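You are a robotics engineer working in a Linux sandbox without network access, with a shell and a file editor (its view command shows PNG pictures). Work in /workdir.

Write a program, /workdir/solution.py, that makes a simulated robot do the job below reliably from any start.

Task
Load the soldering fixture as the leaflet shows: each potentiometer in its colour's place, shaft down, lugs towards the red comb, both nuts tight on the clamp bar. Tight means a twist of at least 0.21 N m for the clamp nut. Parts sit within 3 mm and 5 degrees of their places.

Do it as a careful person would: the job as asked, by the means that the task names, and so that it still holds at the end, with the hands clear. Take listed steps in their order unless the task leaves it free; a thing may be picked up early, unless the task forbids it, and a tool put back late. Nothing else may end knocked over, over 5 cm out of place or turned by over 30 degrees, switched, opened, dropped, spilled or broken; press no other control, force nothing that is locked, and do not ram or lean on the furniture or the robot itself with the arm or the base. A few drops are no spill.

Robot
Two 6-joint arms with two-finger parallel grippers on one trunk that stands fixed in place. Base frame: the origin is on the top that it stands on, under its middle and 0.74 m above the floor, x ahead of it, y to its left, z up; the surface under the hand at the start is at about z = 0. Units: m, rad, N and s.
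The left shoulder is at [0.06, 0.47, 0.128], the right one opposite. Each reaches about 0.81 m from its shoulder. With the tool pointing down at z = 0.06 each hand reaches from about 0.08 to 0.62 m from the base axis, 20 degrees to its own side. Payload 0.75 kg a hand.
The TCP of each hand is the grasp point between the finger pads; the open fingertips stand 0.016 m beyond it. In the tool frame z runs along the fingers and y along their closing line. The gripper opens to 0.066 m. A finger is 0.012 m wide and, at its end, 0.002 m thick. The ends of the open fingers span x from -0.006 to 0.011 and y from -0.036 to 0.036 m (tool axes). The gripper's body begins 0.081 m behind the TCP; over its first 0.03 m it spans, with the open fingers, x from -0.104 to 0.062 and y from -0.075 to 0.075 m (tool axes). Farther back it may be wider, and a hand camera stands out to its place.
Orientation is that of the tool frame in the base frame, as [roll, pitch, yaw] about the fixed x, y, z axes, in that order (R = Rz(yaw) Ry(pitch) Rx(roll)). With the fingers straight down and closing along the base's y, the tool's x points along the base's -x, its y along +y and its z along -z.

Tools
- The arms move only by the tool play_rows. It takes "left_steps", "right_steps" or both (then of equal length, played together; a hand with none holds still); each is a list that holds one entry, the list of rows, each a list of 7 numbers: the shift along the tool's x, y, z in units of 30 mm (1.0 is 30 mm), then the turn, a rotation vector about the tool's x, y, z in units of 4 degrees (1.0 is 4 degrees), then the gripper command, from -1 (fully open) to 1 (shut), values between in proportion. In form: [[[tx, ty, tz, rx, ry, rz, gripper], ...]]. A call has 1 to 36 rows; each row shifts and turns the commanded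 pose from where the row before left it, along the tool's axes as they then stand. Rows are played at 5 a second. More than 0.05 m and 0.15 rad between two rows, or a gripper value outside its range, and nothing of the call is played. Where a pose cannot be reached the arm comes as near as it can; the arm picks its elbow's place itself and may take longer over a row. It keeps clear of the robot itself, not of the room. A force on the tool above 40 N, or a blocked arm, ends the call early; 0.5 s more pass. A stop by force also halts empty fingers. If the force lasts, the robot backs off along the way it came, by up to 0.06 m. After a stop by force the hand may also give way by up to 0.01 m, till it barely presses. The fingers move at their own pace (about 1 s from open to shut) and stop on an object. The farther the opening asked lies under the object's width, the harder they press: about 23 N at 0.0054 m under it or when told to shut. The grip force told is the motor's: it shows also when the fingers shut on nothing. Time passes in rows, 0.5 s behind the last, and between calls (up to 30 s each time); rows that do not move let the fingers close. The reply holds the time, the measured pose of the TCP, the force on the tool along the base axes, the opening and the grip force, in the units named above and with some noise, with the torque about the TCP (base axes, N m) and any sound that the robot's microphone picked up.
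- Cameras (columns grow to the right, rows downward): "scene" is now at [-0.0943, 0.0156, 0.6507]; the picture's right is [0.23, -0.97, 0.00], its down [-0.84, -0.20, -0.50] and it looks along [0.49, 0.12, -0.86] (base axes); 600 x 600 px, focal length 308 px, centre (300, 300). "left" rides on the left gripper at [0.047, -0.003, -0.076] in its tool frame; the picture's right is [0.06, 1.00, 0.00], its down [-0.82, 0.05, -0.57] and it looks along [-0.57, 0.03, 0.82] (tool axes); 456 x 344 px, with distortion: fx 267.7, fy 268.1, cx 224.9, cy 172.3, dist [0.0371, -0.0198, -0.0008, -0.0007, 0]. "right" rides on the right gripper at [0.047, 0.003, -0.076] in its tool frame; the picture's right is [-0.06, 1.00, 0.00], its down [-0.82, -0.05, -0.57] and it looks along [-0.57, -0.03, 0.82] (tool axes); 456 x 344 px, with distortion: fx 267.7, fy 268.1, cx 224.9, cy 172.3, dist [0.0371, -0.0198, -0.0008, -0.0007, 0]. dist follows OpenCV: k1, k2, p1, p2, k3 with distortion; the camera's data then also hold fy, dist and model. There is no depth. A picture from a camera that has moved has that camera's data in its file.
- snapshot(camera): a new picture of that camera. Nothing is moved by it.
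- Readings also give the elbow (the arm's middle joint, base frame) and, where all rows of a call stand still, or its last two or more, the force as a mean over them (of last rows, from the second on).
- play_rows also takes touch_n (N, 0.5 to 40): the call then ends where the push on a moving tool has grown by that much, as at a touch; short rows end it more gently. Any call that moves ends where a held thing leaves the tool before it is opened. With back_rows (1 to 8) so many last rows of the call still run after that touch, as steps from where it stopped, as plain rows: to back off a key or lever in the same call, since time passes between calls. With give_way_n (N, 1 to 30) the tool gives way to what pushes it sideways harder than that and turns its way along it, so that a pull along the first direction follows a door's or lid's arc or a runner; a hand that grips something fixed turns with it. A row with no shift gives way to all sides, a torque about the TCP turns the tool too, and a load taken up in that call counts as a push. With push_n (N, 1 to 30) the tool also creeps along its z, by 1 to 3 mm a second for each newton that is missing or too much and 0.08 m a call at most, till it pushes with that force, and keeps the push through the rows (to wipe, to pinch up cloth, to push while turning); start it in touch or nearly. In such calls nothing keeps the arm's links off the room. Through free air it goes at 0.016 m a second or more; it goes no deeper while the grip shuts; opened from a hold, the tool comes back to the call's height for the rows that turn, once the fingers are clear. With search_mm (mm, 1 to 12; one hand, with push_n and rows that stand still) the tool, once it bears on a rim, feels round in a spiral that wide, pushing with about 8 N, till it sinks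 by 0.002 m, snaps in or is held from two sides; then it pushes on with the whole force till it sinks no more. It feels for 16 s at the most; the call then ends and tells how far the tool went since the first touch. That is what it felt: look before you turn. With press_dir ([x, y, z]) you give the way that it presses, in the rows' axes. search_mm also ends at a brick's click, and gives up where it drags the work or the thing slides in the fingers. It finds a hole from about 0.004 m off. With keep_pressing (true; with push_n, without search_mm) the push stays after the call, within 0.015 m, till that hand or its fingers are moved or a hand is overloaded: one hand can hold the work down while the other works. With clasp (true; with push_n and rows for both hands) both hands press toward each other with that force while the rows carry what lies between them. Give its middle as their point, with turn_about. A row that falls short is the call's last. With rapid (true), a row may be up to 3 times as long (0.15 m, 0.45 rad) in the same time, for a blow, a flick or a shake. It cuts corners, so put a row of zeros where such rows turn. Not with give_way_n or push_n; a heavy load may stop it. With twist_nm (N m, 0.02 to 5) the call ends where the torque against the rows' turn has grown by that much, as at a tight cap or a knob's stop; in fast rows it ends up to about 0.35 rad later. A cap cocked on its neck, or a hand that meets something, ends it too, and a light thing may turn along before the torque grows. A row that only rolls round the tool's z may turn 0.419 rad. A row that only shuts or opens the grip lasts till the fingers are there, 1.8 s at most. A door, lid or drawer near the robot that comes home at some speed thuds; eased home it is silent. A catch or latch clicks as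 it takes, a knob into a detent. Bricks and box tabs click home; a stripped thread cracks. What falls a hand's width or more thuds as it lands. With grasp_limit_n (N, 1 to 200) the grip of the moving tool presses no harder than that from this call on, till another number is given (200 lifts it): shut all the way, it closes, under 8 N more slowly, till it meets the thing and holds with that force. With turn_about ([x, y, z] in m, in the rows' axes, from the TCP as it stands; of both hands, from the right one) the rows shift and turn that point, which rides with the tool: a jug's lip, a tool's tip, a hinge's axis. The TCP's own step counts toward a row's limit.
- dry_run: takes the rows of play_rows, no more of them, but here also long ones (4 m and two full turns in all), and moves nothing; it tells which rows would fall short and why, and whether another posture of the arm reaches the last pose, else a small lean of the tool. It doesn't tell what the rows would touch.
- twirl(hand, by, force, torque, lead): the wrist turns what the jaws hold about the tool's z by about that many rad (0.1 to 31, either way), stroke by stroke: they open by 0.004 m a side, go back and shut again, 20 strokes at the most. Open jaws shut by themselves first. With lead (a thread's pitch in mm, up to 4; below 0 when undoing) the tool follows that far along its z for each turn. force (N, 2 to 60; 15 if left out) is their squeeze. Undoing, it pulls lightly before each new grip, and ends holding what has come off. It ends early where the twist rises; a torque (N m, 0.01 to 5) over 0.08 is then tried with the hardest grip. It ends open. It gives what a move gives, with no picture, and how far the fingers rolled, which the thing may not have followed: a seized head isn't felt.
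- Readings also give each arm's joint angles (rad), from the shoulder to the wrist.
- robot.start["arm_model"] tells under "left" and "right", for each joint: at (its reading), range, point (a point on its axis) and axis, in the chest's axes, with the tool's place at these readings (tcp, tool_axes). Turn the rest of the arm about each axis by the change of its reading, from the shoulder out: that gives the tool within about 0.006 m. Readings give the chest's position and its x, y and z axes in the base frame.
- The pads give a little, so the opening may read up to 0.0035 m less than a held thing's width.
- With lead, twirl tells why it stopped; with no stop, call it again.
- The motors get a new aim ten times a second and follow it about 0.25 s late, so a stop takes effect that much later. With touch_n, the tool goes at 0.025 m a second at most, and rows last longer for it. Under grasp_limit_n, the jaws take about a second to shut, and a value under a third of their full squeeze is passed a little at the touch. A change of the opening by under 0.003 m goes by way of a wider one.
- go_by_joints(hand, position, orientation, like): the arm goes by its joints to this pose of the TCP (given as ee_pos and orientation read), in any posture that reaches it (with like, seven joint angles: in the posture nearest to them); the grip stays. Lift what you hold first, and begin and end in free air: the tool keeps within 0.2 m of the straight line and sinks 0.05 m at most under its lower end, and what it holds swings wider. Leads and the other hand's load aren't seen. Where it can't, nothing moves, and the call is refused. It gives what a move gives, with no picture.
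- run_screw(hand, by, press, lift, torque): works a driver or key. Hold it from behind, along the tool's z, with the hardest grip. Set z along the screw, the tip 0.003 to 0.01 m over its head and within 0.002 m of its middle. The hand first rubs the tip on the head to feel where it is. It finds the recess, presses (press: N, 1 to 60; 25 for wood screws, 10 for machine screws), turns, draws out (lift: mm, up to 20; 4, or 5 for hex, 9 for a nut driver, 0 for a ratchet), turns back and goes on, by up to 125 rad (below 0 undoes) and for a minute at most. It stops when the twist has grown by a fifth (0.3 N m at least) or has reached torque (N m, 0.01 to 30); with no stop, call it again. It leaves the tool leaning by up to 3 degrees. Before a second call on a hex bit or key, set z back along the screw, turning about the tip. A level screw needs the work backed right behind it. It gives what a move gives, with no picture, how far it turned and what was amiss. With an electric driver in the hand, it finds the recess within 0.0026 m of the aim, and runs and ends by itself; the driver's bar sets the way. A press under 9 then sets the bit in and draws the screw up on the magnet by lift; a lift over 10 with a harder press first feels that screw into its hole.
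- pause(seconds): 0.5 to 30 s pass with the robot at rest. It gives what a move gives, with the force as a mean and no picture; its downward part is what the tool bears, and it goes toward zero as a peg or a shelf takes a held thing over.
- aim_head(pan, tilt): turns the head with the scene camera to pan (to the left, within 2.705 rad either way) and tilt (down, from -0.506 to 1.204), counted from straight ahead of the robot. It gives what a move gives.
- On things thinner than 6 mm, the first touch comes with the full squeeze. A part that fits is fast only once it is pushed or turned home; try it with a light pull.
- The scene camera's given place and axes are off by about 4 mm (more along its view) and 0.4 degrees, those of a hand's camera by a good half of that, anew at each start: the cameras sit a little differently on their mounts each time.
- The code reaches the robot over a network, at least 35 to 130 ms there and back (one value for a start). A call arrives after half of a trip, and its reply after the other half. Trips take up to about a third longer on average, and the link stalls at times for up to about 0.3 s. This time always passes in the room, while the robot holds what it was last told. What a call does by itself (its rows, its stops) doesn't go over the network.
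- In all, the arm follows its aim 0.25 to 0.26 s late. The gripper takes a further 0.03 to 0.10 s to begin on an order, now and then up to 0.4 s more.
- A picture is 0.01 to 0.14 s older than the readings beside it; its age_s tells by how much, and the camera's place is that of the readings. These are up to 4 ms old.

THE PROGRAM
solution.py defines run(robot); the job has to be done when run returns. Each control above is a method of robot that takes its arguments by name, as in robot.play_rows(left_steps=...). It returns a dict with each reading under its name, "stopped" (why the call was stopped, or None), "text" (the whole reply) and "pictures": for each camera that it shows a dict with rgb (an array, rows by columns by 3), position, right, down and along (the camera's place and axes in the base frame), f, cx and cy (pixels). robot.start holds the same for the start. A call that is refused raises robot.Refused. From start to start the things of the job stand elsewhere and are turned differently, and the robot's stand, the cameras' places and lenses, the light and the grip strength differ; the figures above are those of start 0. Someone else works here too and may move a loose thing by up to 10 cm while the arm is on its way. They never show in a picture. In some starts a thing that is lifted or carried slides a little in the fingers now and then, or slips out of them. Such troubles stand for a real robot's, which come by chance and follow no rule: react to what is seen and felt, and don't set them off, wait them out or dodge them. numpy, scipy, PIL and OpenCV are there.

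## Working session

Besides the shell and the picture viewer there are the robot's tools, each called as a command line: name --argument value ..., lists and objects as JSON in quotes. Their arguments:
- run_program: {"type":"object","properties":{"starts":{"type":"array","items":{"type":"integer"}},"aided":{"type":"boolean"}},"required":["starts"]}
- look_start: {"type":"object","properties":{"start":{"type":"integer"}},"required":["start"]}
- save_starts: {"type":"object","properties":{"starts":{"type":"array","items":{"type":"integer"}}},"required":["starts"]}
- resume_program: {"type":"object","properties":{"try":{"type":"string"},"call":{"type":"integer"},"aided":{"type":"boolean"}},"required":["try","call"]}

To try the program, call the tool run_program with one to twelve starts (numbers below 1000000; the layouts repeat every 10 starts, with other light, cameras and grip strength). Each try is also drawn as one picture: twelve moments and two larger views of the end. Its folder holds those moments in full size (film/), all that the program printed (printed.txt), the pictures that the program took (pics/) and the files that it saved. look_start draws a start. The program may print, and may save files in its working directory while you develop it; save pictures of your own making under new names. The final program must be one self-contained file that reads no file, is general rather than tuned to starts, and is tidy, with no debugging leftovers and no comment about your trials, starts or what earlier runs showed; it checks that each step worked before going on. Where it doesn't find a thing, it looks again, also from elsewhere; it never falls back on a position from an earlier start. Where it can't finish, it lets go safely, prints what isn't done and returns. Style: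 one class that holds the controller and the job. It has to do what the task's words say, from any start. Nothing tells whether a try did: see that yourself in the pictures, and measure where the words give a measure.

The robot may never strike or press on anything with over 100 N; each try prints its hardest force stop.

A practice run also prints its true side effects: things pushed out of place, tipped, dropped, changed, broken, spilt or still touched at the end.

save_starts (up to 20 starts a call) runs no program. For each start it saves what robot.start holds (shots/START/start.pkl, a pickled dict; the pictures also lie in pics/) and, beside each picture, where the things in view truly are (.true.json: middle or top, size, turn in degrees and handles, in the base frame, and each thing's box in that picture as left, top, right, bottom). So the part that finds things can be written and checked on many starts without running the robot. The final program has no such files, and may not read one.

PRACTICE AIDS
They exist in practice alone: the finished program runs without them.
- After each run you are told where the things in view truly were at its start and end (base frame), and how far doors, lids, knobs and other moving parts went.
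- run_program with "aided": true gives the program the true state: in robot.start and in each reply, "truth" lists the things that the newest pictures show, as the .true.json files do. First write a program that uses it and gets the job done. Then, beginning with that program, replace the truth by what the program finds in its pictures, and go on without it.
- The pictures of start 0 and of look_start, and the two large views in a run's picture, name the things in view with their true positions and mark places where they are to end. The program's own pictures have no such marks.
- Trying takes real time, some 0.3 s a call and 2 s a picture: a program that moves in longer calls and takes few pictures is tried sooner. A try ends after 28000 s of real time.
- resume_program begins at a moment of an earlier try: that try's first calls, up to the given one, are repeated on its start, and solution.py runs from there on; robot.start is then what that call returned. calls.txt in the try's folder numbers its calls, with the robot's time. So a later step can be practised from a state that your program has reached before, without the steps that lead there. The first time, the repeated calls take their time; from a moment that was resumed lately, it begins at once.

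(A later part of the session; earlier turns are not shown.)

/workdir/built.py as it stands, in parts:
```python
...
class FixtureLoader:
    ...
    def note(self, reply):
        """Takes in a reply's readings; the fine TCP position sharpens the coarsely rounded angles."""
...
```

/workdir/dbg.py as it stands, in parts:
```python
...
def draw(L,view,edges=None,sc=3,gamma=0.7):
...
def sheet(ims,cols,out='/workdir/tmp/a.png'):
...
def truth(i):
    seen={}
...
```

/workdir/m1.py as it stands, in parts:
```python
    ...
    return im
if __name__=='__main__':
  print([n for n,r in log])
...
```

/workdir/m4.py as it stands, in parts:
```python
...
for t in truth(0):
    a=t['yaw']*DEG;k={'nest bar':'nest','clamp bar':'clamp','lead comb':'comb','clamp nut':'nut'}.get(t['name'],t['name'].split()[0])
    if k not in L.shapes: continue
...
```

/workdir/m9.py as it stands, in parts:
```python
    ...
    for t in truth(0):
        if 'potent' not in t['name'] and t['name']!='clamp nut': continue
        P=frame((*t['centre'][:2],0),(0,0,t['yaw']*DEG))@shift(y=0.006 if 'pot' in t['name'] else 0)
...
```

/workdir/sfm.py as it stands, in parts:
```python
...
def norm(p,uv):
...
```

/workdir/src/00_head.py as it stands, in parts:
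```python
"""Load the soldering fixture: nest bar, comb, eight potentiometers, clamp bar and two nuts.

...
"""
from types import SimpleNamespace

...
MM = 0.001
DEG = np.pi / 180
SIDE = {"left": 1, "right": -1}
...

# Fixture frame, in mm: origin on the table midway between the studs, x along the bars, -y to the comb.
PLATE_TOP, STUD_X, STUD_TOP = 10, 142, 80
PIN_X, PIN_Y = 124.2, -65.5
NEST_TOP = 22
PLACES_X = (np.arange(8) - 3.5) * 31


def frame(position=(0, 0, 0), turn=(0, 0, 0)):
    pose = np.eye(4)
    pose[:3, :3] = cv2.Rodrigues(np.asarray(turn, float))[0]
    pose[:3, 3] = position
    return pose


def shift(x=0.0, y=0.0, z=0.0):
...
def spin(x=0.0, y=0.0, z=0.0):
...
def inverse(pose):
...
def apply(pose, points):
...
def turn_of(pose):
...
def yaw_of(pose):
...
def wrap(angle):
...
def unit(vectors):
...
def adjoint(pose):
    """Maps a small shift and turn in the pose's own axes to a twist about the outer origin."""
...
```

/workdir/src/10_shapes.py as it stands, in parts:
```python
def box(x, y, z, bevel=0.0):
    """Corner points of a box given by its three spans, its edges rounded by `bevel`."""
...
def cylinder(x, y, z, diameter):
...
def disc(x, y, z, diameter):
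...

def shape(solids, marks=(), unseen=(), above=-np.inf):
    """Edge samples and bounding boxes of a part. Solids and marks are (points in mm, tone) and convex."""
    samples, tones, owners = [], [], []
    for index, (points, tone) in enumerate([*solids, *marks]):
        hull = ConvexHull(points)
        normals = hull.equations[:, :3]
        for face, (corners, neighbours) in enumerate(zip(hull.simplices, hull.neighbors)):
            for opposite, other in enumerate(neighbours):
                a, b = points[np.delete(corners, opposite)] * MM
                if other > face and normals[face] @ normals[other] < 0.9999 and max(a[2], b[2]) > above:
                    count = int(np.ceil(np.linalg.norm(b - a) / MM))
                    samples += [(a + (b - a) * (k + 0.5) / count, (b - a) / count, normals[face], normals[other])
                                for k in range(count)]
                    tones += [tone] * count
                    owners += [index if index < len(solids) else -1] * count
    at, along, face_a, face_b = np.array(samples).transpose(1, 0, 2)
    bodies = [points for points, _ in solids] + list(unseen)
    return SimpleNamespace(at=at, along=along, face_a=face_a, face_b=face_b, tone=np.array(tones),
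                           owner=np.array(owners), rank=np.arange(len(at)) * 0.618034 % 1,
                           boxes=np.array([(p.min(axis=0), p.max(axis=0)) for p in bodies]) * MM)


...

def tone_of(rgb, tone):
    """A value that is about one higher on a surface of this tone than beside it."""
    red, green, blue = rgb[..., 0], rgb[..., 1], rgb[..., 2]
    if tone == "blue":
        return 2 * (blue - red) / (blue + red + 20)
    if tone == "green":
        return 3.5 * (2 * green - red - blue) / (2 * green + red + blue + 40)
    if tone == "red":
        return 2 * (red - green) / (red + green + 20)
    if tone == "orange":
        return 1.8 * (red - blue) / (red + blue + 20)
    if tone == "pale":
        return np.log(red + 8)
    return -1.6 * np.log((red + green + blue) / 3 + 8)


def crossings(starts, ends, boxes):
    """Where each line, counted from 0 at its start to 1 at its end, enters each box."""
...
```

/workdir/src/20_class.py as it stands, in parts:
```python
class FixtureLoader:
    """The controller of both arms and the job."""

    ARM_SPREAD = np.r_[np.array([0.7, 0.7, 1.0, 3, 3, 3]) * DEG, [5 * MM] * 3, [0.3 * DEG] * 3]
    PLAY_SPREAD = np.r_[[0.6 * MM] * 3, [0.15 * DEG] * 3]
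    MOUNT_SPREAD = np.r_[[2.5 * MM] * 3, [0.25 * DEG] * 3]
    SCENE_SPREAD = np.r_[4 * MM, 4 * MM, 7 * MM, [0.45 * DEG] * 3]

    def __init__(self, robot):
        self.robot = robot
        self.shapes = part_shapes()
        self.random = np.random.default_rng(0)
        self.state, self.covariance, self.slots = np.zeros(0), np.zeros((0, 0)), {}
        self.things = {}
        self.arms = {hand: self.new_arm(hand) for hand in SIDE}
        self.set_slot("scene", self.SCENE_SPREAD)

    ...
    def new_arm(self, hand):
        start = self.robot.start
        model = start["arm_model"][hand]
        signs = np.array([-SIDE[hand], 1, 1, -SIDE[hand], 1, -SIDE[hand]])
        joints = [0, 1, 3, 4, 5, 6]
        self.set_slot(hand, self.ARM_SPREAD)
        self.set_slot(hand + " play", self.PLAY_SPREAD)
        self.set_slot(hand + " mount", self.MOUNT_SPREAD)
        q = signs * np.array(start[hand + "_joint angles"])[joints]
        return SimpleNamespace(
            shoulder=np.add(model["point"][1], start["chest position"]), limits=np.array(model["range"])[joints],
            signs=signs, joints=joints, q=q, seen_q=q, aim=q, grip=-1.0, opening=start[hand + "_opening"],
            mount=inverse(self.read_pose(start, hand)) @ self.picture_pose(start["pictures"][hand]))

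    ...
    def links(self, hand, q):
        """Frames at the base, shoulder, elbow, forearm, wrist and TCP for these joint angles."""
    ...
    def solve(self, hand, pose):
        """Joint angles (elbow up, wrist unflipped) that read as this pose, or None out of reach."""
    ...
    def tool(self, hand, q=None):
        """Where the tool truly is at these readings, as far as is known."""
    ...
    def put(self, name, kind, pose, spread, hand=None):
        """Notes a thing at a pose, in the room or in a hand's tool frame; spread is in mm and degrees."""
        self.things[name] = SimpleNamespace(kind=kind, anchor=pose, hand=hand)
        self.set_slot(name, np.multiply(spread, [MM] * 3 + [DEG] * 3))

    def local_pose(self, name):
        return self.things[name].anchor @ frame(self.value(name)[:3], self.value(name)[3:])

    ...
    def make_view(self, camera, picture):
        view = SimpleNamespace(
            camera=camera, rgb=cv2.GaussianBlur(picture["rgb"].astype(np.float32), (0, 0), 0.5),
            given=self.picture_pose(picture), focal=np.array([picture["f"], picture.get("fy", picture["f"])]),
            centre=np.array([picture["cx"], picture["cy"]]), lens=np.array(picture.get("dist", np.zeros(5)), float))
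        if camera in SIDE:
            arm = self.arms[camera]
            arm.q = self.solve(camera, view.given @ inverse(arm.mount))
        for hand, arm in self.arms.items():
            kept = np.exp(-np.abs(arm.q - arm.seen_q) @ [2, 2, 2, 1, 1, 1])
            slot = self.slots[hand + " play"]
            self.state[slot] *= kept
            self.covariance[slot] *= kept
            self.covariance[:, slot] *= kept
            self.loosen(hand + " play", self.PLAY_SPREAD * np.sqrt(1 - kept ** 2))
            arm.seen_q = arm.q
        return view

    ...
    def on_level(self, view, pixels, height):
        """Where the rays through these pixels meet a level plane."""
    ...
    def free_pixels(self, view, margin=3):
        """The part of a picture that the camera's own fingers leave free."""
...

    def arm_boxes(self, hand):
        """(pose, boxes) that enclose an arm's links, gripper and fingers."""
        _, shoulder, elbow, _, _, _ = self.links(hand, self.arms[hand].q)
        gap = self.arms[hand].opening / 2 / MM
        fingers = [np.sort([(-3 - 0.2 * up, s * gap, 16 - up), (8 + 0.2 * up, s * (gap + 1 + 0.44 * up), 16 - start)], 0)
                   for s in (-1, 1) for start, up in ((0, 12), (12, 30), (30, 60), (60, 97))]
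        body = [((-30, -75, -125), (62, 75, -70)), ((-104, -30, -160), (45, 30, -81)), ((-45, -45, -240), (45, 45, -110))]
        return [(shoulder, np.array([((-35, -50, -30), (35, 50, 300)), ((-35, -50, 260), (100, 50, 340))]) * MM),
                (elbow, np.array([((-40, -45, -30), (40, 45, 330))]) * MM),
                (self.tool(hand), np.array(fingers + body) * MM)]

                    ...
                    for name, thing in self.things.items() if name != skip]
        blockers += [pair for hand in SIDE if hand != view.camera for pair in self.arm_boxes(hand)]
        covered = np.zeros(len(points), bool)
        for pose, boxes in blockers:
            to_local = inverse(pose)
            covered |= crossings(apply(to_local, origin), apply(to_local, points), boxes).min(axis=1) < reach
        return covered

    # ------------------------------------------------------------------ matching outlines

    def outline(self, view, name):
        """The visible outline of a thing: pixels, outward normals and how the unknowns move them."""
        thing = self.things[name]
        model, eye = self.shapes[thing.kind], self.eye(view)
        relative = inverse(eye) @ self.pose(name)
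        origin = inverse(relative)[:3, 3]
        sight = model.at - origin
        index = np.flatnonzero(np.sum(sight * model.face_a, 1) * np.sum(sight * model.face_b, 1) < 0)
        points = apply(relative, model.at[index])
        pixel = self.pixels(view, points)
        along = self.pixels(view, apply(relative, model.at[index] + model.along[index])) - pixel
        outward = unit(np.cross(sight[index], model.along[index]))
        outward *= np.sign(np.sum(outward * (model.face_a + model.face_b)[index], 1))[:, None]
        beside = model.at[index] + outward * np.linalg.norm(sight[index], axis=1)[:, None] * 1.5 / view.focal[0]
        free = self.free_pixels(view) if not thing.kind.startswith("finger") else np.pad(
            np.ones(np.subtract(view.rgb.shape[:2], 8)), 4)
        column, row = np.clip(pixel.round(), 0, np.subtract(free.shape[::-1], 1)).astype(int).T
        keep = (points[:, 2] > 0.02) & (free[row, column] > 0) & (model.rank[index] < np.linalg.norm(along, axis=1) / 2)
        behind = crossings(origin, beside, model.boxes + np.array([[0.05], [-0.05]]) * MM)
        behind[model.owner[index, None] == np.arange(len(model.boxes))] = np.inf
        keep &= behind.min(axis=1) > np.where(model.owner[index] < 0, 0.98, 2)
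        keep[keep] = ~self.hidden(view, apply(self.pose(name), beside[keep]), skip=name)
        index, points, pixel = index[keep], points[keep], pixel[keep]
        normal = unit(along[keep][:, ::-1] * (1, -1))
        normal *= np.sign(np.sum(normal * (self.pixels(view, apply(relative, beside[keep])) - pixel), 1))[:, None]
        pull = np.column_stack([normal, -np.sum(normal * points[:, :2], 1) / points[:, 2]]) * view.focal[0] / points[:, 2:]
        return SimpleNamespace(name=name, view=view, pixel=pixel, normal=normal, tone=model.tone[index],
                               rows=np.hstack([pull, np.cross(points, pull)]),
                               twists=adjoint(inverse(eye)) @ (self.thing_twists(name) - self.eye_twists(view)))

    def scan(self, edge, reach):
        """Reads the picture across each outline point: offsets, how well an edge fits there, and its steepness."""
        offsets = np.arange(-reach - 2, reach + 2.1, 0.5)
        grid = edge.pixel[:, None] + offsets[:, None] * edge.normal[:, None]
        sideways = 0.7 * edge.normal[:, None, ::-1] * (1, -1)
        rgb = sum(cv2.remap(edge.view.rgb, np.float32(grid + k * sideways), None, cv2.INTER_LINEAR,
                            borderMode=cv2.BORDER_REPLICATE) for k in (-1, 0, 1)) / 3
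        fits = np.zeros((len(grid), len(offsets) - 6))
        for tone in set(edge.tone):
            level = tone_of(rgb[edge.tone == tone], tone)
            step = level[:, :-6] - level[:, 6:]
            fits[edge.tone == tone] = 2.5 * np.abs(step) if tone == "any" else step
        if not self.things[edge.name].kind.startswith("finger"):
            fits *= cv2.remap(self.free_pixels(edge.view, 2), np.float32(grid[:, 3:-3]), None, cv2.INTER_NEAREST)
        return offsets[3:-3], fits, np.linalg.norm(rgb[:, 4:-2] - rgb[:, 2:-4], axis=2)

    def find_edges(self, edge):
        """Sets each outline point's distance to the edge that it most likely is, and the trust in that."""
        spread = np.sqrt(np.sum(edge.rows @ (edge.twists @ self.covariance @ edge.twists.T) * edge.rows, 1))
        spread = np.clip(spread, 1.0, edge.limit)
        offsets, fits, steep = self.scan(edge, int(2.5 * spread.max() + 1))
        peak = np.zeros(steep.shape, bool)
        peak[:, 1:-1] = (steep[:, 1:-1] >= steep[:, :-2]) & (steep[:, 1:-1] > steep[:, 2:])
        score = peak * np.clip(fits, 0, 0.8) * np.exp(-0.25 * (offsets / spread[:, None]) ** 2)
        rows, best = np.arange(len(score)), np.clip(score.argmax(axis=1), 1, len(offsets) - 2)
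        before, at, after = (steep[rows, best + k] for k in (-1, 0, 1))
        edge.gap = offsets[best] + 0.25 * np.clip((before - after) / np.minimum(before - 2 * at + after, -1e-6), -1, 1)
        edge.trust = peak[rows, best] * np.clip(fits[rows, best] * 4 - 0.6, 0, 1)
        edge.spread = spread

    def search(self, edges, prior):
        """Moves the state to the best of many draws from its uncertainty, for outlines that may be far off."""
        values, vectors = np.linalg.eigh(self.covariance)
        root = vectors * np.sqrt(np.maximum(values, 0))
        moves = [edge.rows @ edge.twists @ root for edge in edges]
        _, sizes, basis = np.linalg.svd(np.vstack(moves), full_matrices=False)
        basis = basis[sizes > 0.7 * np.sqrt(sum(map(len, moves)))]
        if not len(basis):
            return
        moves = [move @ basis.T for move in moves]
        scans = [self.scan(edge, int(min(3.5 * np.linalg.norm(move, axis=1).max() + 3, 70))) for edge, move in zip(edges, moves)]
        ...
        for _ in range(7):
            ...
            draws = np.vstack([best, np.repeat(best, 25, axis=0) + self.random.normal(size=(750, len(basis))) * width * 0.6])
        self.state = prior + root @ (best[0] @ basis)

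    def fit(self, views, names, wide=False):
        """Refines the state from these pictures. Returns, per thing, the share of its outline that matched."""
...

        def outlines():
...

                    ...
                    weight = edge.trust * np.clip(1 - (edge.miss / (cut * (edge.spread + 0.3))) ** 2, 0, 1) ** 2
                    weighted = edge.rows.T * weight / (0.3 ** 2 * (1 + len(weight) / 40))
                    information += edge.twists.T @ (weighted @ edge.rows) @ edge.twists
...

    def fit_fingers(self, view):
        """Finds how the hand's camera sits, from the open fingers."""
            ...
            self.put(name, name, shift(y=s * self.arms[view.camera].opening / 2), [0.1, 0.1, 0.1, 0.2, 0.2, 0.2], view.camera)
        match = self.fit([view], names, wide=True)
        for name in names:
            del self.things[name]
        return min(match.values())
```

View /workdir/tmp/a.png

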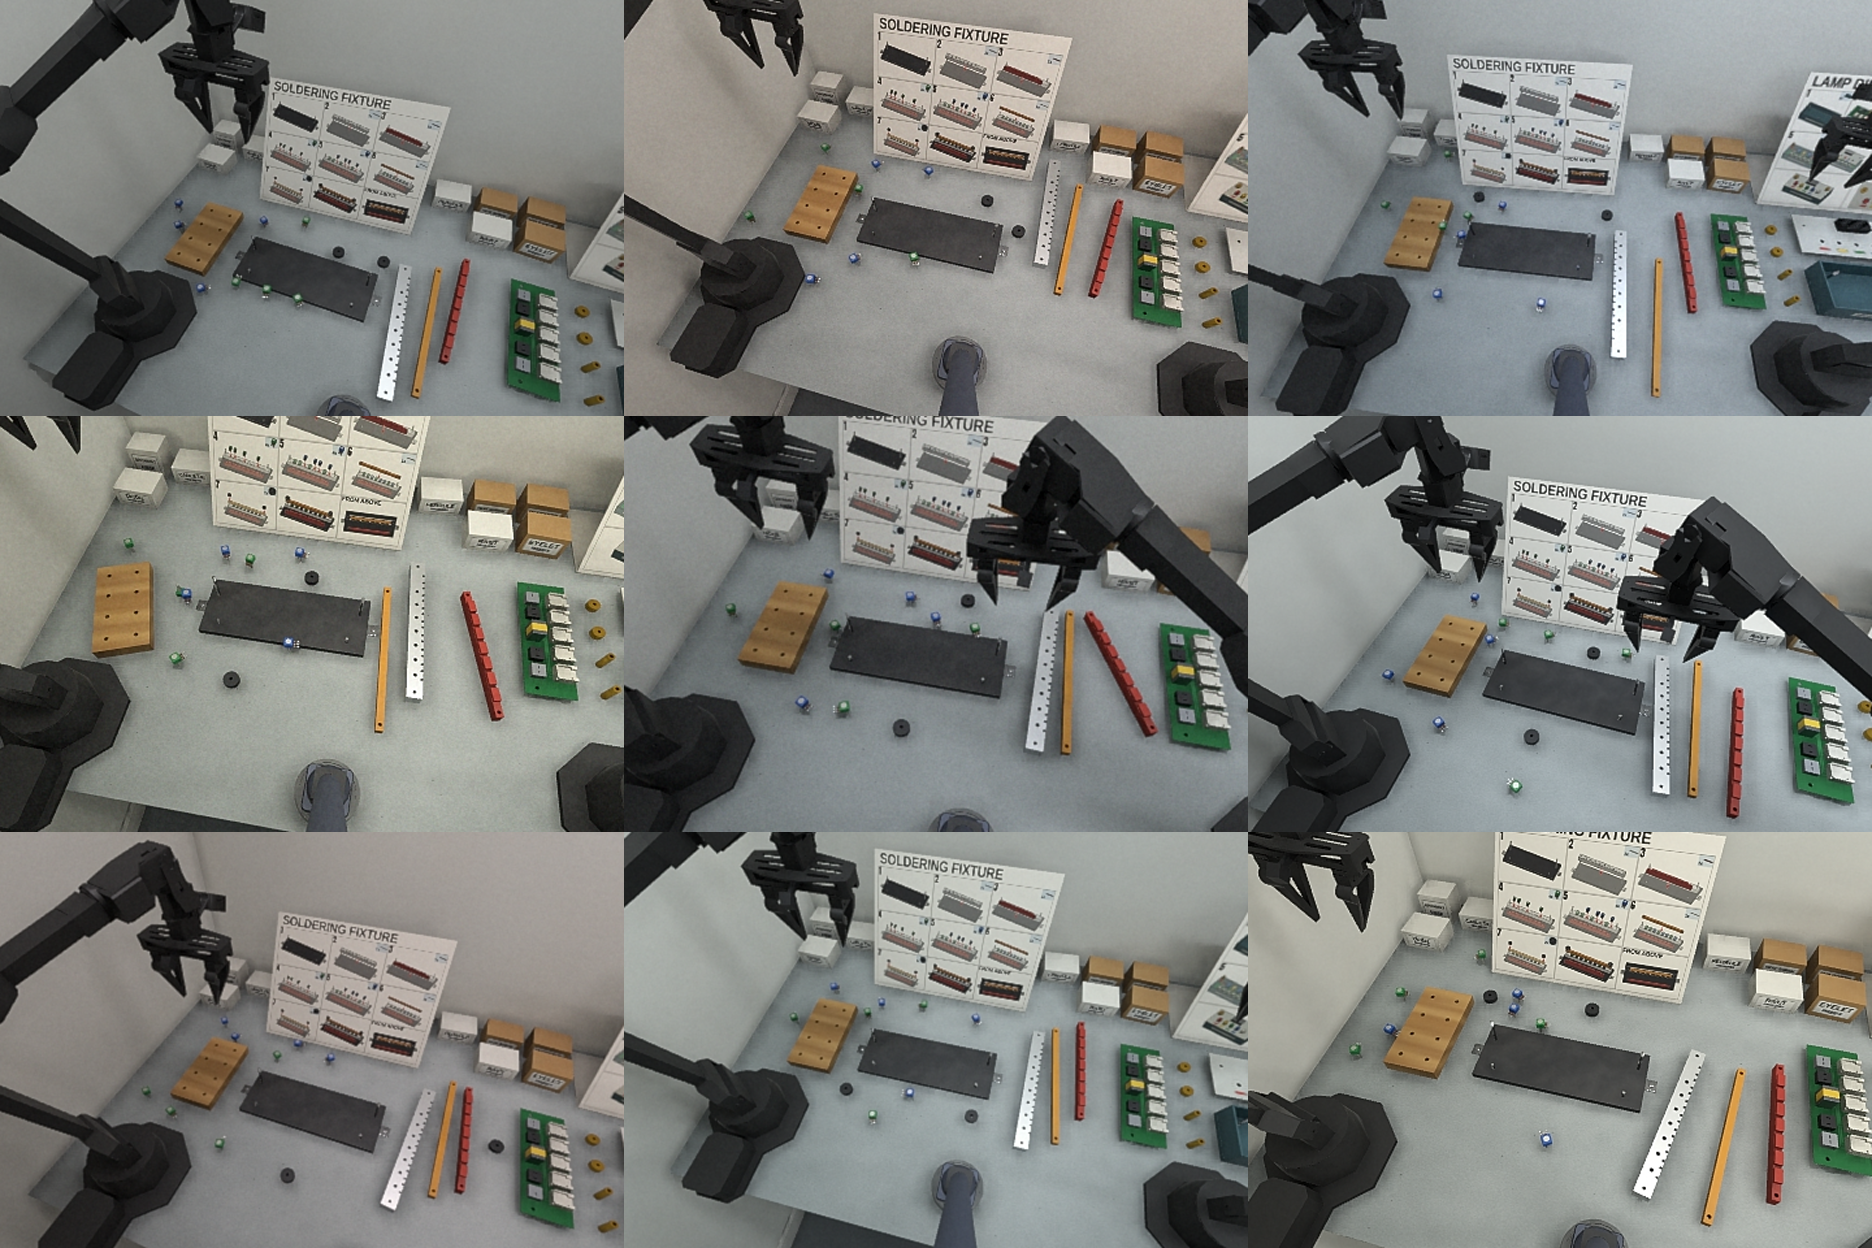

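```bash
cd /workdir; python3 - <<'EOF'
import re
h=open('src/00_head.py').read()
h=h.replace('from types import SimpleNamespace','from functools import lru_cache\nfrom itertools import product\nfrom types import SimpleNamespace')
a=h.index('# Fixture frame');b=h.index('\n\ndef frame')
h=h[:a]+'''# Fixture frame, in mm: origin on the table midway between the studs, x along the bars, -y to the comb.
PLATE_TOP, STUD_X, STUD_TOP = 10, 142, 70
PIN_X, PIN_Y, PIN_TOP = 124, -66, 26
NEST_TOP, SHAFT, POT_TOP, CLAMP_TOP = 22, 20, 32, 14
PLACES_X = (np.arange(8) - 3.5) * 31
PLACE_COLOURS = ("green", "green", "blue", "green", "blue", "blue", "green", "blue")
BENCH_X, BENCH_Y = (-460, 450), (-400, 290)
COLOURS = ("green", "blue")
BARS = ("nest", "comb", "clamp")
ENDS = (-1, 1)
STOCK = {"green": 4, "blue": 4, "nut": 2}
'''+h[b:]
open('src/00_head.py','w').write(h)
s=open('src/10_shapes.py').read()
a=s.index('def shape(');b=s.index('def tone_of')
s=s[:a]+'''def bulk(boxes, spacing=4):
    """A body for clearance checks: its boxes (given as low and high corner in mm) and points along their edges."""
    boxes = np.array(boxes, float)
    cloud = [np.roll((value, a, b), axis) for low, high in boxes for axis in range(3)
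             for value in np.linspace(low[axis], high[axis], int((high - low)[axis] / spacing) + 2)
             for a in (low[axis - 2], high[axis - 2]) for b in (low[axis - 1], high[axis - 1])]
    return SimpleNamespace(boxes=boxes * MM, cloud=np.unique(cloud, axis=0) * MM)


def shape(solids, marks=(), unseen=(), above=-np.inf, spacing=4):
    """A part's bulk with samples of its edges. Solids and marks are (points in mm, tone) and convex."""
    samples, tones, owners = [], [], []
    for index, (points, tone) in enumerate([*solids, *marks]):
        hull = ConvexHull(points)
        normals = hull.equations[:, :3]
        for face, (corners, neighbours) in enumerate(zip(hull.simplices, hull.neighbors)):
            for opposite, other in enumerate(neighbours):
                a, b = points[np.delete(corners, opposite)] * MM
                if other > face and normals[face] @ normals[other] < 0.9999 and max(a[2], b[2]) > above:
                    count = int(np.ceil(np.linalg.norm(b - a) / MM))
                    samples += [(a + (b - a) * (k + 0.5) / count, (b - a) / count, normals[face], normals[other])
                                for k in range(count)]
                    tones += [tone] * count
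                    owners += [index if index < len(solids) else -1] * count
    model = bulk([(p.min(axis=0), p.max(axis=0)) for p in [points for points, _ in solids] + list(unseen)], spacing)
    model.at, model.along, model.face_a, model.face_b = np.array(samples).transpose(1, 0, 2)
    model.tone, model.owner, model.rank = np.array(tones), np.array(owners), np.arange(len(tones)) * 0.618034 % 1
    return model


def part_shapes():
    posts = [x + s * 8.8 for x in PLACES_X for s in ENDS]
    shapes = {
        "plate": shape([(box((-160.2, 160.2), (-88, 37), (0, PLATE_TOP)), "dark")],
                       unseen=[cylinder(s * STUD_X, 0, (PLATE_TOP, STUD_TOP), 6) for s in ENDS]
                       + [cylinder(s * PIN_X, PIN_Y, (PLATE_TOP, PIN_TOP), 6) for s in ENDS]
                       + [box((-182, 182), (-37.5, -13.5), (0, 6))]),
        "nest": shape([], [(disc(x, 0, NEST_TOP, 7.2), "dark") for x in PLACES_X[:-1]]
                      + [(disc(s * STUD_X, 0, NEST_TOP, 6.4), "dark") for s in ENDS]
                      + [(box((x - 1.5, x + 1.5), (-13.5, -9.5), (NEST_TOP, 25)), "dark") for x in posts],
                      unseen=[box((-153, 153), (-14, 14), (0, NEST_TOP))]),
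        "comb": shape([(box((-133, 133), (-7, 7), (0, 22)), "red")]
                      + [(box((x - 12.5, x + 12.5), (-7, 7), (20, 28), 1), "red") for x in PLACES_X[1:] - 15.5],
                      [(disc(s * PIN_X, 0, 22, 6.6), "dark") for s in ENDS], spacing=6),
        "clamp": shape([(box((-153, 153), (-7, 7), (0, CLAMP_TOP)), "orange")],
                       [(disc(s * STUD_X, 0, CLAMP_TOP, 6.7), "dark") for s in ENDS]),
        "nut": shape([(cylinder(0, 0, (3, 15), 29.4), "dark")], [(disc(0, 0, 15, 5.4), "dark")],
                     unseen=[cylinder(0, 0, (0, 3), 16)]),
        "rack": shape([(box((-52, 52), (-100, 100), (0, 24)), "wood")]),
        "leaflet": shape([(box((-210, 210), (0, 3), (0, 281)), "pale")], spacing=12),
    }
    for colour in COLOURS:
        shapes[colour] = shape([(box((-8, 8), (-8, 8), (SHAFT, POT_TOP), 1.5), colour)],
                               [(disc(0, 0, POT_TOP, 9.7), "pale")],
                               unseen=[cylinder(0, 0, (0, SHAFT), 6), box((-6.5, 6.5), (-20, -8), (20, 21.5))])
    for s in ENDS:
        corners = [(2.6 + x * (5.2 + 0.2 * up), s * y, 16 - up)
                   for x in ENDS for up in (0, 36) for y in (0.04 * up, 0.5 + 0.44 * up)]
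        shapes[f"finger{s}"] = shape([(np.array(corners), "dark")], above=0)
    return shapes


@lru_cache
def gripper_bulk(opening):
    """The fingers, rails, camera, bracket and wrist in the tool frame, for an opening in mm."""
    steps = (0, 5, 10, 16, 24, 34, 48, 66, 97)
    fingers = [np.sort([(-2.8 - 0.2 * up, s * opening / 2, 16 - up),
                        (8 + 0.2 * up, s * (opening / 2 + min(1.5 + 0.43 * up, 34)), 16 - start)], axis=0)
               for s in ENDS for start, up in zip(steps, steps[1:])]
    return bulk(fingers + [((-32, -75, -130), (32, 75, -78)), ((25, -28, -115), (65, 28, -62)),
                           ((-106, -32, -170), (0, 32, -79)), ((-45, -45, -240), (45, 45, -110))], 400)


def pot_surface():
    """Points on a potentiometer with their normals, areas and looks: body, disc, lug board or bare metal."""
    grid = np.arange(-7, 8, 2)
    patches = []
    for s, a, b in product(ENDS, grid, grid):
        looks = 0 if np.hypot(a, b) > 4 + s else 2 - s
        patches.append(((a, b, 26 + 6 * s), (0, 0, s), 4, looks))
        if abs(b) < 6:
            patches += [((8 * s, a, 26 + b), (s, 0, 0), 4, 0), ((a, 8 * s, 26 + b), (0, s, 0), 4, 0)]
            if a < 4:
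                patches.append(((b * 1.08, a - 12, 20.7 + 0.7 * s), (0, 0, s), 4.3, 2 if a > -2 else 3))
    for angle, z in product(np.arange(8) * np.pi / 4, range(1, SHAFT, 2)):
        patches.append(((3 * np.cos(angle), 3 * np.sin(angle), z), (np.cos(angle), np.sin(angle), 0), 4.7, 3))
    points, normals, areas, looks = map(np.array, zip(*patches))
    return SimpleNamespace(points=(points - (0, 0, 26)) * MM, normals=normals, areas=areas * MM ** 2, looks=looks)


'''+s[b:]
s=s.replace('''    if tone == "pale":''','''    if tone == "wood":
        return 3 * (red - blue) / (red + blue + 20)
    if tone == "pale":''')
open('src/10_shapes.py','w').write(s)

c=open('src/20_class.py').read()
a=c.index('    def arm_boxes');b=c.index('    # ------------------------------------------------------------------ matching')
c=c[:a]+'''    def arm_bodies(self, hand, q=None, opening=None):
        """(pose, bulk) of an arm's upper arm, forearm and gripper."""
        q = self.arms[hand].q if q is None else q
        _, shoulder, elbow, *_ = self.links(hand, q)
        opening = self.arms[hand].opening if opening is None else opening
        return [(shoulder, self.UPPER_ARM_BULK), (elbow, self.FOREARM_BULK),
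                (self.tool(hand, q), gripper_bulk(round(opening / MM)))]

    def bodies(self, hand, skip=()):
        """(pose, bulk) of all that is known but this arm and the things in `skip`."""
        found = [(self.pose(name), self.shapes[thing.kind]) for name, thing in self.things.items() if name not in skip]
        found += [(np.eye(4), self.TRUNK_BULK)] + [(shift(*arm.shoulder[:2]), self.BASE_BULK) for arm in self.arms.values()]
        return found + [body for other in SIDE if other != hand for body in self.arm_bodies(other)]

    def hidden(self, view, points, skip=()):
        """Which of these points in the room lie behind a known thing or an arm."""
        origin = self.eye(view)[:3, 3]
        covered = np.zeros(len(points), bool)
        for pose, body in self.bodies(view.camera, skip):
            to_local = inverse(pose)
            boxes = body.boxes + np.array([[0.6], [-0.6]]) * MM
            covered |= crossings(apply(to_local, origin), apply(to_local, points), boxes).min(axis=1) < 0.999
        return covered

    def uncovered(self, view, skip=()):
        """The pixels that no arm or known thing covers, but for those in `skip`."""
        free, to_camera = self.free_pixels(view), inverse(self.eye(view))
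        for pose, body in self.bodies(view.camera, skip):
            for corners in body.boxes:
                points = apply(to_camera @ pose, box(*corners.T))
                if points[:, 2].min() < 0.01 < points[:, 2].max():
                    points = apply(to_camera @ pose, bulk([corners / MM], 15).cloud)
                if len(points := points[points[:, 2] > 0.01]):
                    cv2.fillConvexPoly(free, cv2.convexHull(np.int32(self.pixels(view, points).round())), 0)
        return free

'''+c[b:]
c=c.replace('skip=name)','skip=[name])')
c=c.replace('''    def __init__''','''    UPPER_ARM_BULK = bulk([((-15, -60, -30), (30, 60, 310)), ((0, -55, 270), (95, 55, 330))], 400)
    FOREARM_BULK = bulk([((-35, -45, -20), (35, 45, 330))], 60)
    TRUNK_BULK = bulk([((-55, -55, 0), (55, 55, 25)), ((-36, -36, 0), (36, 36, 560))], 30)
    BASE_BULK = bulk([((-105, -48, 0), (105, 48, 20)), ((-48, -105, 0), (48, 105, 20)), ((-80, -80, 0), (80, 80, 20)),
                      ((-195, -60, 0), (72, 60, 80)), ((-50, -75, 0), (50, 75, 150))], 15)

    def __init__''')
c=c.replace('''        self.things = {}
''','''        self.things, self.count = {}, 0
        self.surface = pot_surface()
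''')
c=c.replace('[5 * MM] * 3, [0.3 * DEG] * 3]','[7 * MM] * 3, [0.4 * DEG] * 3]')
c=c.replace('''        view = SimpleNamespace(
            camera=camera, rgb=cv2.GaussianBlur(picture["rgb"].astype(np.float32), (0, 0), 0.5),
''','''        rgb = cv2.GaussianBlur(picture["rgb"].astype(np.float32), (0, 0), 0.5)
        sample = rgb[::4, ::4].reshape(-1, 3)
        grey = np.median(sample[(sample.min(axis=1) > 0.65 * sample.max(axis=1)) & (sample[:, 1] >= np.median(sample))], axis=0)
        view = SimpleNamespace(
            camera=camera, rgb=rgb * (140 / grey), noise=0.5 if camera == "scene" else 0.3,
''')
c=c.replace('weight / (0.3 ** 2 *','weight / (edge.view.noise ** 2 *')
c=c.replace('''            step = level[:, :-6] - level[:, 6:]
            fits[edge.tone == tone] = 2.5 * np.abs(step) if tone == "any" else step
''','''            fits[edge.tone == tone] = level[:, :-6] - level[:, 6:]
''')
c=c.replace('return np.log(red + 8)','return np.log(red + 8)')
c=c.replace('''        self.things[name] = SimpleNamespace(kind=kind, anchor=pose, hand=hand)
''','''        self.things[name] = SimpleNamespace(kind=kind, anchor=pose, hand=hand, examined=False, seated=False)
''')
c=c.replace('''    def local_pose''','''    def forget(self, name):
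        gone = self.slots.pop(name)
        keep = np.delete(np.arange(len(self.state)), gone)
        self.state, self.covariance = self.state[keep], self.covariance[np.ix_(keep, keep)]
        self.slots = {key: slot if slot.start < gone.start else slice(slot.start - 6, slot.stop - 6)
                      for key, slot in self.slots.items()}
        del self.things[name]

    def named(self, *kinds):
        return [name for name, thing in self.things.items() if thing.kind in kinds]

    def local_pose''')
c=c.replace('            del self.things[name]\n        return min','            self.forget(name)\n        return min')
a=c.index('    def fit(self');b=c.index('    def fit_fingers')
c=c[:a]+'''    def outlines(self, views, names):
        found = [self.outline(view, name) for view in views for name in names if self.in_sight(view, name)]
        return [edge for edge in found if len(edge.pixel) >= 10]

    def in_sight(self, view, name):
        points = apply(inverse(self.eye(view)) @ self.pose(name), self.shapes[self.things[name].kind].at[::7])
        pixels = self.pixels(view, points[points[:, 2] > 0.02])
        return np.any(np.all((pixels > 0) & (pixels < view.rgb.shape[1::-1]), axis=1))

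    def refine(self, views, names, prior):
        """One robust Kalman update from the outlines; returns the new covariance and each thing's matching share."""
        spread = self.covariance
        edges, posterior = [], spread
        for limit in (4, 3, 1.5, 1):
            edges = self.outlines(views, names)
            for edge in edges:
                self.find_edges(edge, limit)
            origin = self.state.copy()
            for cut in (2.5, 1.6, 1.0, 1.0):
                information, pull = np.zeros_like(spread), np.zeros(len(prior))
                for edge in edges:
                    edge.miss = edge.gap - edge.rows @ (edge.twists @ (self.state - origin))
                    weight = edge.trust * np.clip(1 - (edge.miss / (cut * (edge.spread + 0.3))) ** 2, 0, 1) ** 2
                    weighted = edge.rows.T * weight / (edge.view.noise ** 2 * (1 + len(weight) / 40))
                    information += edge.twists.T @ (weighted @ edge.rows) @ edge.twists
                    pull += edge.twists.T @ (weighted @ (edge.gap + edge.rows @ (edge.twists @ (origin - prior))))
                posterior = np.linalg.solve(np.eye(len(prior)) + spread @ information, spread)
                self.state = prior + posterior @ pull
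        self.edges = edges
        hits = {name: [(edge.trust > 0.2) & (np.abs(edge.miss) < 1) for edge in edges if edge.name == name]
                for name in names}
        return (posterior + posterior.T) / 2, {name: np.concatenate(hit).mean() for name, hit in hits.items() if hit}

    def fit(self, views, names, *searches):
        """Refines the state from these pictures, after a wide search for each group of things in `searches`.

        Returns the matching share of each thing in sight. Things that match badly leave the state as it is.
        """
        prior = self.state.copy()
        for group in searches:
            if edges := self.outlines(views, group):
                self.search(edges)
        covariance, match = self.refine(views, names, prior)
        good = [name for name in match if match[name] >= self.MATCH]
        if not good:
            self.state, covariance = prior, self.covariance
        elif len(good) < len(match):
            covariance, again = self.refine(views, good, prior)
            match.update(again)
        self.covariance = covariance
        return match

'''+c[b:]
c=c.replace('def find_edges(self, edge):','def find_edges(self, edge, limit):').replace('edge.limit','limit')
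c=c.replace('def search(self, edges, prior):','def search(self, edges):').replace('self.state = prior + root @','self.state = self.state + root @')
c=c.replace('self.fit([view], names, wide=True)','self.fit([view], names, names)').replace('return min(match.values())','return min(match.values(), default=0)')
c=c.replace('''    ARM_SPREAD =''','''    MATCH = 0.55
    ARM_SPREAD =''')
open('src/20_class.py','w').write(c)
EOF
cat > src/25_find.py <<'EOF'
    # ------------------------------------------------------------------ finding things

    def on_bench(self, points, margin=0.0):
        x, y = apply(inverse(self.pose("plate")), points).T[:2] / MM
        return (BENCH_X[0] + margin < x) & (x < BENCH_X[1] - margin) & (BENCH_Y[0] + margin < y) & (y < BENCH_Y[1] - margin)

    def plan_view(self, view, height, skip):
        """The picture laid on a level plane in cells of 2 mm: colours, which cells show, and where they are."""
        x, y = np.meshgrid(np.arange(-0.12, 0.7, 2 * MM), np.arange(-0.42, 0.68, 2 * MM))
        cells = np.stack([x, y, np.full_like(x, height)], axis=-1)
        pixels = np.float32(self.pixels(view, apply(inverse(self.eye(view)), cells)))
        shown = cv2.remap(self.uncovered(view, skip), pixels, None, cv2.INTER_NEAREST) > 0
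        if "plate" in self.things:
            shown &= self.on_bench(cells.reshape(-1, 3), -30).reshape(x.shape)
        return cv2.remap(view.rgb, pixels, None, cv2.INTER_LINEAR), shown, cells

    def best_pattern(self, view, kind, height, field, spots, yaws):
        """The level pose at which spots (x and y in mm, weight) add up highest on a field made from the plan view."""
        rgb, shown, cells = self.plan_view(view, height * MM, [kind, *self.named("nut", *COLOURS)])
        values = np.float32(field(rgb) * shown)
        best = (-np.inf, None)
        for yaw in yaws:
            kernel = np.zeros((181, 181), np.float32)
            column, row = (apply(spin(z=yaw), spots * (0.5, 0.5, 0))[:, :2] + 90).round().astype(int).T
            np.add.at(kernel, (row, column), spots[:, 2])
            _, score, _, (column, row) = cv2.minMaxLoc(cv2.filter2D(values, -1, kernel, borderType=cv2.BORDER_CONSTANT))
            if score > best[0]:
                best = (score, frame((*cells[row, column, :2], 0), (0, 0, yaw)))
        return best

    def find_block(self, view, kind):
        """Looks for the plate, the rack or a bar anywhere in the picture and notes it if its outline fits there."""
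        low, high = self.shapes[kind].boxes[0] / MM
        if kind == "nest":
            holes = [(x, 0, 1 / 14) for x in (-STUD_X, *PLACES_X[:-1], STUD_X)]
            spots = np.array(holes + [(x + s * 8.8, -11.5, 1 / 45) for x in PLACES_X for s in ENDS])

            def field(rgb):
                dark = tone_of(rgb, "dark")
                return np.clip(5 * (cv2.GaussianBlur(dark, (0, 0), 0.8) - cv2.GaussianBlur(dark, (0, 0), 2.5)), -0.5, 1)
        else:
            x, y = np.meshgrid(np.arange(low[0] - 13, high[0] + 14, 2), np.arange(low[1] - 13, high[1] + 14, 2))
            outside = np.maximum.reduce([low[0] - x, x - high[0], low[1] - y, y - high[1]])
            weights = (outside < 0) / np.sum(outside < 0) - (outside > 4) / np.sum(outside > 4)
            spots = np.column_stack([x.ravel(), y.ravel(), weights.ravel()])

            def field(rgb):
                tone = {"plate": "dark", "rack": "wood", "comb": "red", "clamp": "orange"}[kind]
                level = tone_of(rgb, tone) - tone_of(np.full(3, 140.0), tone)
                return np.clip(level - (2 * np.maximum(tone_of(rgb, "red") - 0.6, 0) if kind == "clamp" else 0)
                               - (np.maximum(tone_of(rgb, "green") + 0.6, 0) if kind == "comb" else 0), 0, 1)
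        yaws = {"plate": np.arange(-130, -50, 2), "nest": np.arange(0, 360, 1.5)}.get(kind, np.arange(-90, 90, 2.5))
        score, pose = self.best_pattern(view, kind, 0.8 * high[2] if kind != "nest" else high[2], field, spots, yaws * DEG)
        if score < 0.25:
            return False
        self.put(kind, kind, pose, [4, 4, 0.05, 0.05, 0.05, 1.2])
        if self.fit([view], [kind], [kind]).get(kind, 0) < self.MATCH:
            self.forget(kind)
        return kind in self.things

    def find_leaflet(self, view):
        """The leaflet leans behind the plate; its outline tells just where."""
        self.put("leaflet", "leaflet", self.pose("plate") @ frame((0, 0.17, 0), (-20 * DEG, 0, 0)), [16, 16, 5, 1, 1, 2.5])
        if self.fit([view], ["leaflet"], ["leaflet"]).get("leaflet", 0) < self.MATCH:
            self.things["leaflet"].anchor = self.things["leaflet"].anchor @ shift(y=-0.025)

    def new_name(self, kind):
        self.count += 1
        return f"{kind} {self.count}"

    def colour_spots(self, view, colour):
        """Pixels of the patches of this colour that have a potentiometer's size and lie on the bench."""
        mask = np.uint8(tone_of(view.rgb, colour) > 0.36)
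        clear = self.uncovered(view, [name for name in self.things if name != "leaflet"])
        _, labels, stats, centres = cv2.connectedComponentsWithStats(cv2.morphologyEx(mask, cv2.MORPH_CLOSE, np.ones((2, 2))))
        points = self.on_level(view, centres, 0.02)
        depth = apply(inverse(self.eye(view)), points)[:, 2]
        sizes = stats[:, 4] / (0.016 * view.focal[0] / depth) ** 2
        for label in np.flatnonzero(sizes[1:] > 8) + 1:
            cv2.fillConvexPoly(clear, cv2.convexHull(cv2.findNonZero(np.uint8(labels == label))), 0)
        return [centres[k] for k in range(1, len(centres))
                if 0.25 < sizes[k] < 4.5 and stats[k, 4] >= 5 and clear[labels == k].mean() > 0.8
                and self.on_bench(points[k]) and (view.camera == "scene" or depth[k] < 0.45)]

    def pot_pixel(self, view, name):
        """Where a potentiometer's body should show, and its size there."""
        point = apply(inverse(self.eye(view)) @ self.pose(name), (0, 0, 0.026))
        return self.pixels(view, point), 0.016 * view.focal[0] / max(point[2], 0.02)

    def spot_pots(self, view):
        """Notes the potentiometers that are new in this picture and forgets the loose ones that have gone."""
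        for colour in COLOURS:
            spots = self.colour_spots(view, colour)
            strength = tone_of(view.rgb, colour)
            for name in self.named(colour):
                thing, (pixel, size) = self.things[name], self.pot_pixel(view, name)
                reach = size * (0.75 if thing.examined else 1.5)
                near = [k for k, spot in enumerate(spots) if np.linalg.norm(spot - pixel) < reach]
                if near:
                    spots.pop(min(near, key=lambda k: np.linalg.norm(spots[k] - pixel)))
                elif not thing.hand and not thing.seated and size > 5 and self.shows(view, name, pixel, 1.5 * size):
                    if cv2.getRectSubPix(strength, (int(size),) * 2, tuple(pixel)).max() < 0.3:
                        self.forget(name)
            for point in self.on_level(view, spots, 0.026) if spots else ():
                self.put(self.new_name(colour), colour, shift(*point[:2]), [6, 6, 6, 1, 1, 1])

    def shows(self, view, name, pixel, radius):
        """Whether nothing else known covers the picture round this pixel."""
        free = np.float32(self.uncovered(view, [name, "plate"]))
        inside = np.all((pixel > radius) & (pixel < np.subtract(free.shape[::-1], radius)))
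        return inside and cv2.getRectSubPix(free, (int(radius) + 1,) * 2, tuple(pixel)).min() > 0.5

    def spot_nuts(self, view):
        """Notes the dark discs of a nut's size that are new in this picture."""
        rgb, shown, cells = self.plan_view(view, 0.011, self.named(*COLOURS))
        dark = np.float32(tone_of(rgb, "dark") - tone_of(np.full(3, 140.0), "dark"))
        plain = np.ptp(rgb, axis=2) < 0.25 * rgb.max(axis=2) + 8
        x, y = np.meshgrid(*[np.arange(-26, 27, 2)] * 2)
        inner, ring = np.hypot(x, y) < 13, np.abs(np.hypot(x, y) - 22) < 3.5

        def share(where, kernel):
            return cv2.filter2D(np.float32(where), -1, kernel / kernel.sum())
        score = share((dark > 1.1) & shown & plain, inner) - 2 * share((dark > 1.1) & shown, ring) - 0.3 * share(~shown, ring)
        score -= share(shown & ~plain, ring) / 2
        for _ in range(4):
            _, best, _, (column, row) = cv2.minMaxLoc(cv2.GaussianBlur(score, (0, 0), 1))
            if best < 0.45:
                break
            cv2.circle(score, (column, row), 12, 0, -1)
            name = self.new_name("nut")
            self.put(name, "nut", shift(*cells[row, column, :2]), [3, 3, 0.05, 0.05, 0.05, 0.05])
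            if not self.on_bench(cells[row, column]) or self.fit([view], [name], [name]).get(name, 0) < self.MATCH:
                self.forget(name)

    def pot_evidence(self, view, name):
        """For each pixel, how much it speaks for body, disc, lug board and bare metal."""
        rgb = view.rgb
        coloured = np.clip(8 * (tone_of(rgb, self.things[name].kind) - 0.33), -2, 2)
        light = np.log(rgb.mean(axis=2) + 8)
        size = int(self.pot_pixel(view, name)[1])
        around = np.log(cv2.medianBlur(np.uint8(rgb.mean(axis=2).clip(0, 255)), 2 * size + 1) + 8.0)
        brown = np.minimum(tone_of(rgb, "red"), tone_of(rgb, "wood"))
        board = np.clip(12 * (brown - 0.07), -1.2, 3) * np.clip((110 - rgb[..., 1]) / 30, -0.3, 1) ** (brown > 0.07)
        metal = np.clip(8 * cv2.GaussianBlur(np.abs(light - around), (0, 0), size / 25) - 0.5, -0.5, 0.7)
        metal = np.where(np.ptp(rgb, axis=2) > 0.22 * rgb.max(axis=2), -0.5, metal)
        pale = np.clip(5 * (light - np.log(100)), -1.5, 0.7) - np.maximum(coloured, 0)
        fields = np.stack([coloured, pale, board, metal]) * self.uncovered(view, [name, "plate", "rack", *self.named(*COLOURS)])
        return np.pad(fields, ((0, 0), (1, 1), (1, 1)))

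    def pot_scores(self, view, evidence, turns, centres):
        """How well each guess at a potentiometer's turn and body centre explains the picture."""
        eye, surface = self.eye(view), self.surface
        origin = np.einsum("hji,hj->hi", turns, eye[:3, 3] - centres)
        sight = origin[:, None] - surface.points
        facing = np.maximum(np.einsum("hpi,pi->hp", unit(sight), surface.normals), 0)
        half = np.array([7.7, 7.7, 5.7]) * MM
        low, high = (-half - surface.points) / (sight + 1e-9), (half - surface.points) / (sight + 1e-9)
        enter, leave = np.minimum(low, high).max(axis=2), np.maximum(low, high).min(axis=2)
        points = (surface.points @ turns.transpose(0, 2, 1) + centres[:, None] - eye[:3, 3]) @ eye[:3, :3]
        column, row = np.clip(self.pixels(view, points).round() + 1, 0, np.subtract(evidence.shape[:0:-1], 1)).astype(int).T
        weights = facing * ((enter > leave) | (leave < 0)) * surface.areas / points[..., 2] ** 2
        return np.sum(weights * evidence[surface.looks, row.T, column.T], axis=1) * view.focal[0] ** 2

    def identify(self, views, name):
        """Finds how a potentiometer stands or lies, from close pictures. True if one pose fits them."""
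        view, colour = views[-1], self.things[name].kind
        pixel, size = self.pot_pixel(view, name)
        spots = [spot for spot in self.colour_spots(view, colour) if np.linalg.norm(spot - pixel) < 1.6 * size]
        if not spots:
            return False
        pixel = min(spots, key=lambda spot: np.linalg.norm(spot - pixel))
        rests = [(spin(), 26), (spin(x=np.pi), 6), (spin(x=-np.pi / 2), 8), (spin(y=np.pi / 2), 8), (spin(y=-np.pi / 2), 8),
                 (spin(x=125 * DEG), 13), (spin(x=45 * DEG), 17)]
        evidence = [self.pot_evidence(each, name) for each in views]

        def scores(turns, centres):
            return sum(self.pot_scores(*pair, turns, centres) for pair in zip(views, evidence)) / size ** 2

        ray = unit(self.on_level(view, pixel, 0)[0] - self.eye(view)[:3, 3])
        found = []
        for rest, height in rests:
            yaws = np.arange(0, 360, 10) * DEG
            turns = np.tile([(spin(z=yaw) @ rest)[:3, :3] for yaw in yaws], (3, 1, 1))
            centres = np.repeat([self.on_level(view, pixel, (height + up) * MM)[0] for up in (0, 12, 26)], len(yaws), axis=0)
            for width in (1, 0.7, 0.45, 0.3):
                best = np.argsort(-scores(turns, centres))[:8]
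                turns, centres = np.repeat(turns[best], 12, axis=0), np.repeat(centres[best], 12, axis=0)
                noise = self.random.normal(size=(len(turns), 7)) * width * (np.arange(len(turns)) % 12 > 0)[:, None]
                turns = Rotation.from_rotvec(noise[:, :3] * 7 * DEG).as_matrix() @ turns
                centres = centres + noise[:, 3:6] * 0.8 * MM + noise[:, 6:] * ray * 5 * MM
            score = scores(turns, centres)
            best = np.argmax(score)
            pose = frame(centres[best], Rotation.from_matrix(turns[best]).as_rotvec()) @ shift(z=-0.026)
            lowest = apply(pose, self.shapes[colour].cloud)[:, 2].min()
            found.append((score[best] - 0.02 * min(abs(lowest) / MM, 10), pose))
        found.sort(key=lambda pair: -pair[0])
        self.ranking = found
        self.put(name, colour, found[0][1] @ shift(z=0.026), [2, 2, 2, 5, 5, 5])
        return self.settle_pot(views, name)

    def settle_pot(self, views, name):
        """Sharpens a potentiometer's pose, and sets it square if it rests flat on the table."""
        colour = self.things[name].kind
        guess = self.things[name].anchor
        self.put(name, colour, guess @ shift(z=-0.026), [0] * 6)
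        lever = adjoint(shift(z=0.026))
        self.covariance[self.slots[name], self.slots[name]] = lever @ np.diag(np.square([3 * MM] * 3 + [5 * DEG] * 3)) @ lever.T
        before = self.state.copy(), self.covariance.copy()
        if self.fit(views, [name]).get(name, 0) < self.MATCH:
            return False
        pose = self.pose(name)
        axis = np.argmax(np.abs(pose[2, :3]))
        up = pose[:3, axis] * np.sign(pose[2, axis])
        centre = apply(pose, (0, 0, 0.026))
        square = shift(*centre) @ frame(turn=np.cross(up, (0, 0, 1))) @ shift(*-centre) @ pose
        lowest = apply(square, self.shapes[colour].cloud)[:, 2].min()
        if up[2] > np.cos(9 * DEG) and abs(lowest) < 2.2 * MM:
            self.state, self.covariance = before
            level = np.arange(3) != axis
            self.put(name, colour, shift(z=-lowest) @ square, np.r_[np.where(level, 2, 0.1), np.where(level, 0.2, 3)])
            if self.fit(views, [name]).get(name, 0) < self.MATCH:
                return False
        self.things[name].examined = True
        return True

EOF
cat > t3.py <<'EOF'
from dbg import *
def setup(s,verbose=True):
    L=FixtureLoader(SimpleNamespace(start=s));L.note(s)
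    for h in SIDE: L.fit_fingers(L.make_view(h,s['pictures'][h]))
    v=L.make_view('scene',s['pictures']['scene']);E=[]
    ok=L.find_block(v,'plate');E+=L.edges
    L.put('plate','plate',L.pose('plate'),[0]*6)
    L.find_leaflet(v);E+=L.edges
    for k in('rack','comb','clamp','nest'):
        if not L.find_block(v,k): print('no',k)
        E+=L.edges
    L.spot_pots(v);L.spot_nuts(v)
    return L,v,E
KIND={'nest bar':'nest','clamp bar':'clamp','lead comb':'comb','clamp nut':'nut','green potentiometer':'green','blue potentiometer':'blue'}
if __name__=='__main__':
  ims=[]
  for i in range(10):
    t0=time.time();L,v,E=setup(start(i));out=[]
    left=set(L.things)
    for t in truth(i):
        if t['name'] not in KIND: continue
        c=[(np.linalg.norm(L.pose(n)[:2,3]-t['centre'][:2]),n) for n in L.named(KIND[t['name']])]
        d,n=min(c,default=(9,0))
        if d>.025: out.append('MISS '+t['name']+str(t['centre']));continue
        left.discard(n);out.append(f"{n[:2]}{d*1e3:.0f}"+(f"/{wrap(yaw_of(L.pose(n))-t['yaw']*DEG)/DEG:.0f}" if n in BARS else ''))
    lf=inverse(L.pose('plate'))@L.pose('leaflet')
    print(i,round(time.time()-t0,1),L.pose('plate')[:2,3]*1e3,round(yaw_of(L.pose('plate'))/DEG,1),'leaf',lf[:3,3]*1e3,turn_of(lf)/DEG,' '.join(out),[(n,L.pose(n)[:2,3]) for n in left-{'plate','rack','leaflet'}])
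    im=draw(L,v,E,sc=2)
    cs,_=cv2.findContours(L.uncovered(v,list(L.things)),cv2.RETR_LIST,cv2.CHAIN_APPROX_NONE);cv2.drawContours(im,[np.int32(c*2) for c in cs],-1,(255,100,0),1)
    ims.append(im[150:850,100:1050])
  sheet([ims[k] for k in (0,2,5,7)],2)
EOF
python3 t3.py
```

```text
Traceback (most recent call last):
  File "/workdir/t3.py", line 18, in <module>
    t0=time.time();L,v,E=setup(start(i));out=[]
                         ~~~~~^^^^^^^^^^
  File "/workdir/t3.py", line 6, in setup
    ok=L.find_block(v,'plate');E+=L.edges
  File "built.py", line 679, in find_block
    score, pose = self.best_pattern(view, kind, 0.8 * high[2] if kind != "nest" else high[2], field, spots, yaws * DEG)
                  ~~~~~~~~~~~~~~~~~^^^^^^^^^^^^^^^^^^^^^^^^^^^^^^^^^^^^^^^^^^^^^^^^^^^^^^^^^^^^^^^^^^^^^^^^^^^^^^^^^^^^
  File "built.py", line 651, in best_pattern
    np.add.at(kernel, (row, column), spots[:, 2])
    ~~~~~~~~~^^^^^^^^^^^^^^^^^^^^^^^^^^^^^^^^^^^^
IndexError: index 189 is out of bounds for axis 0 with size 181
```

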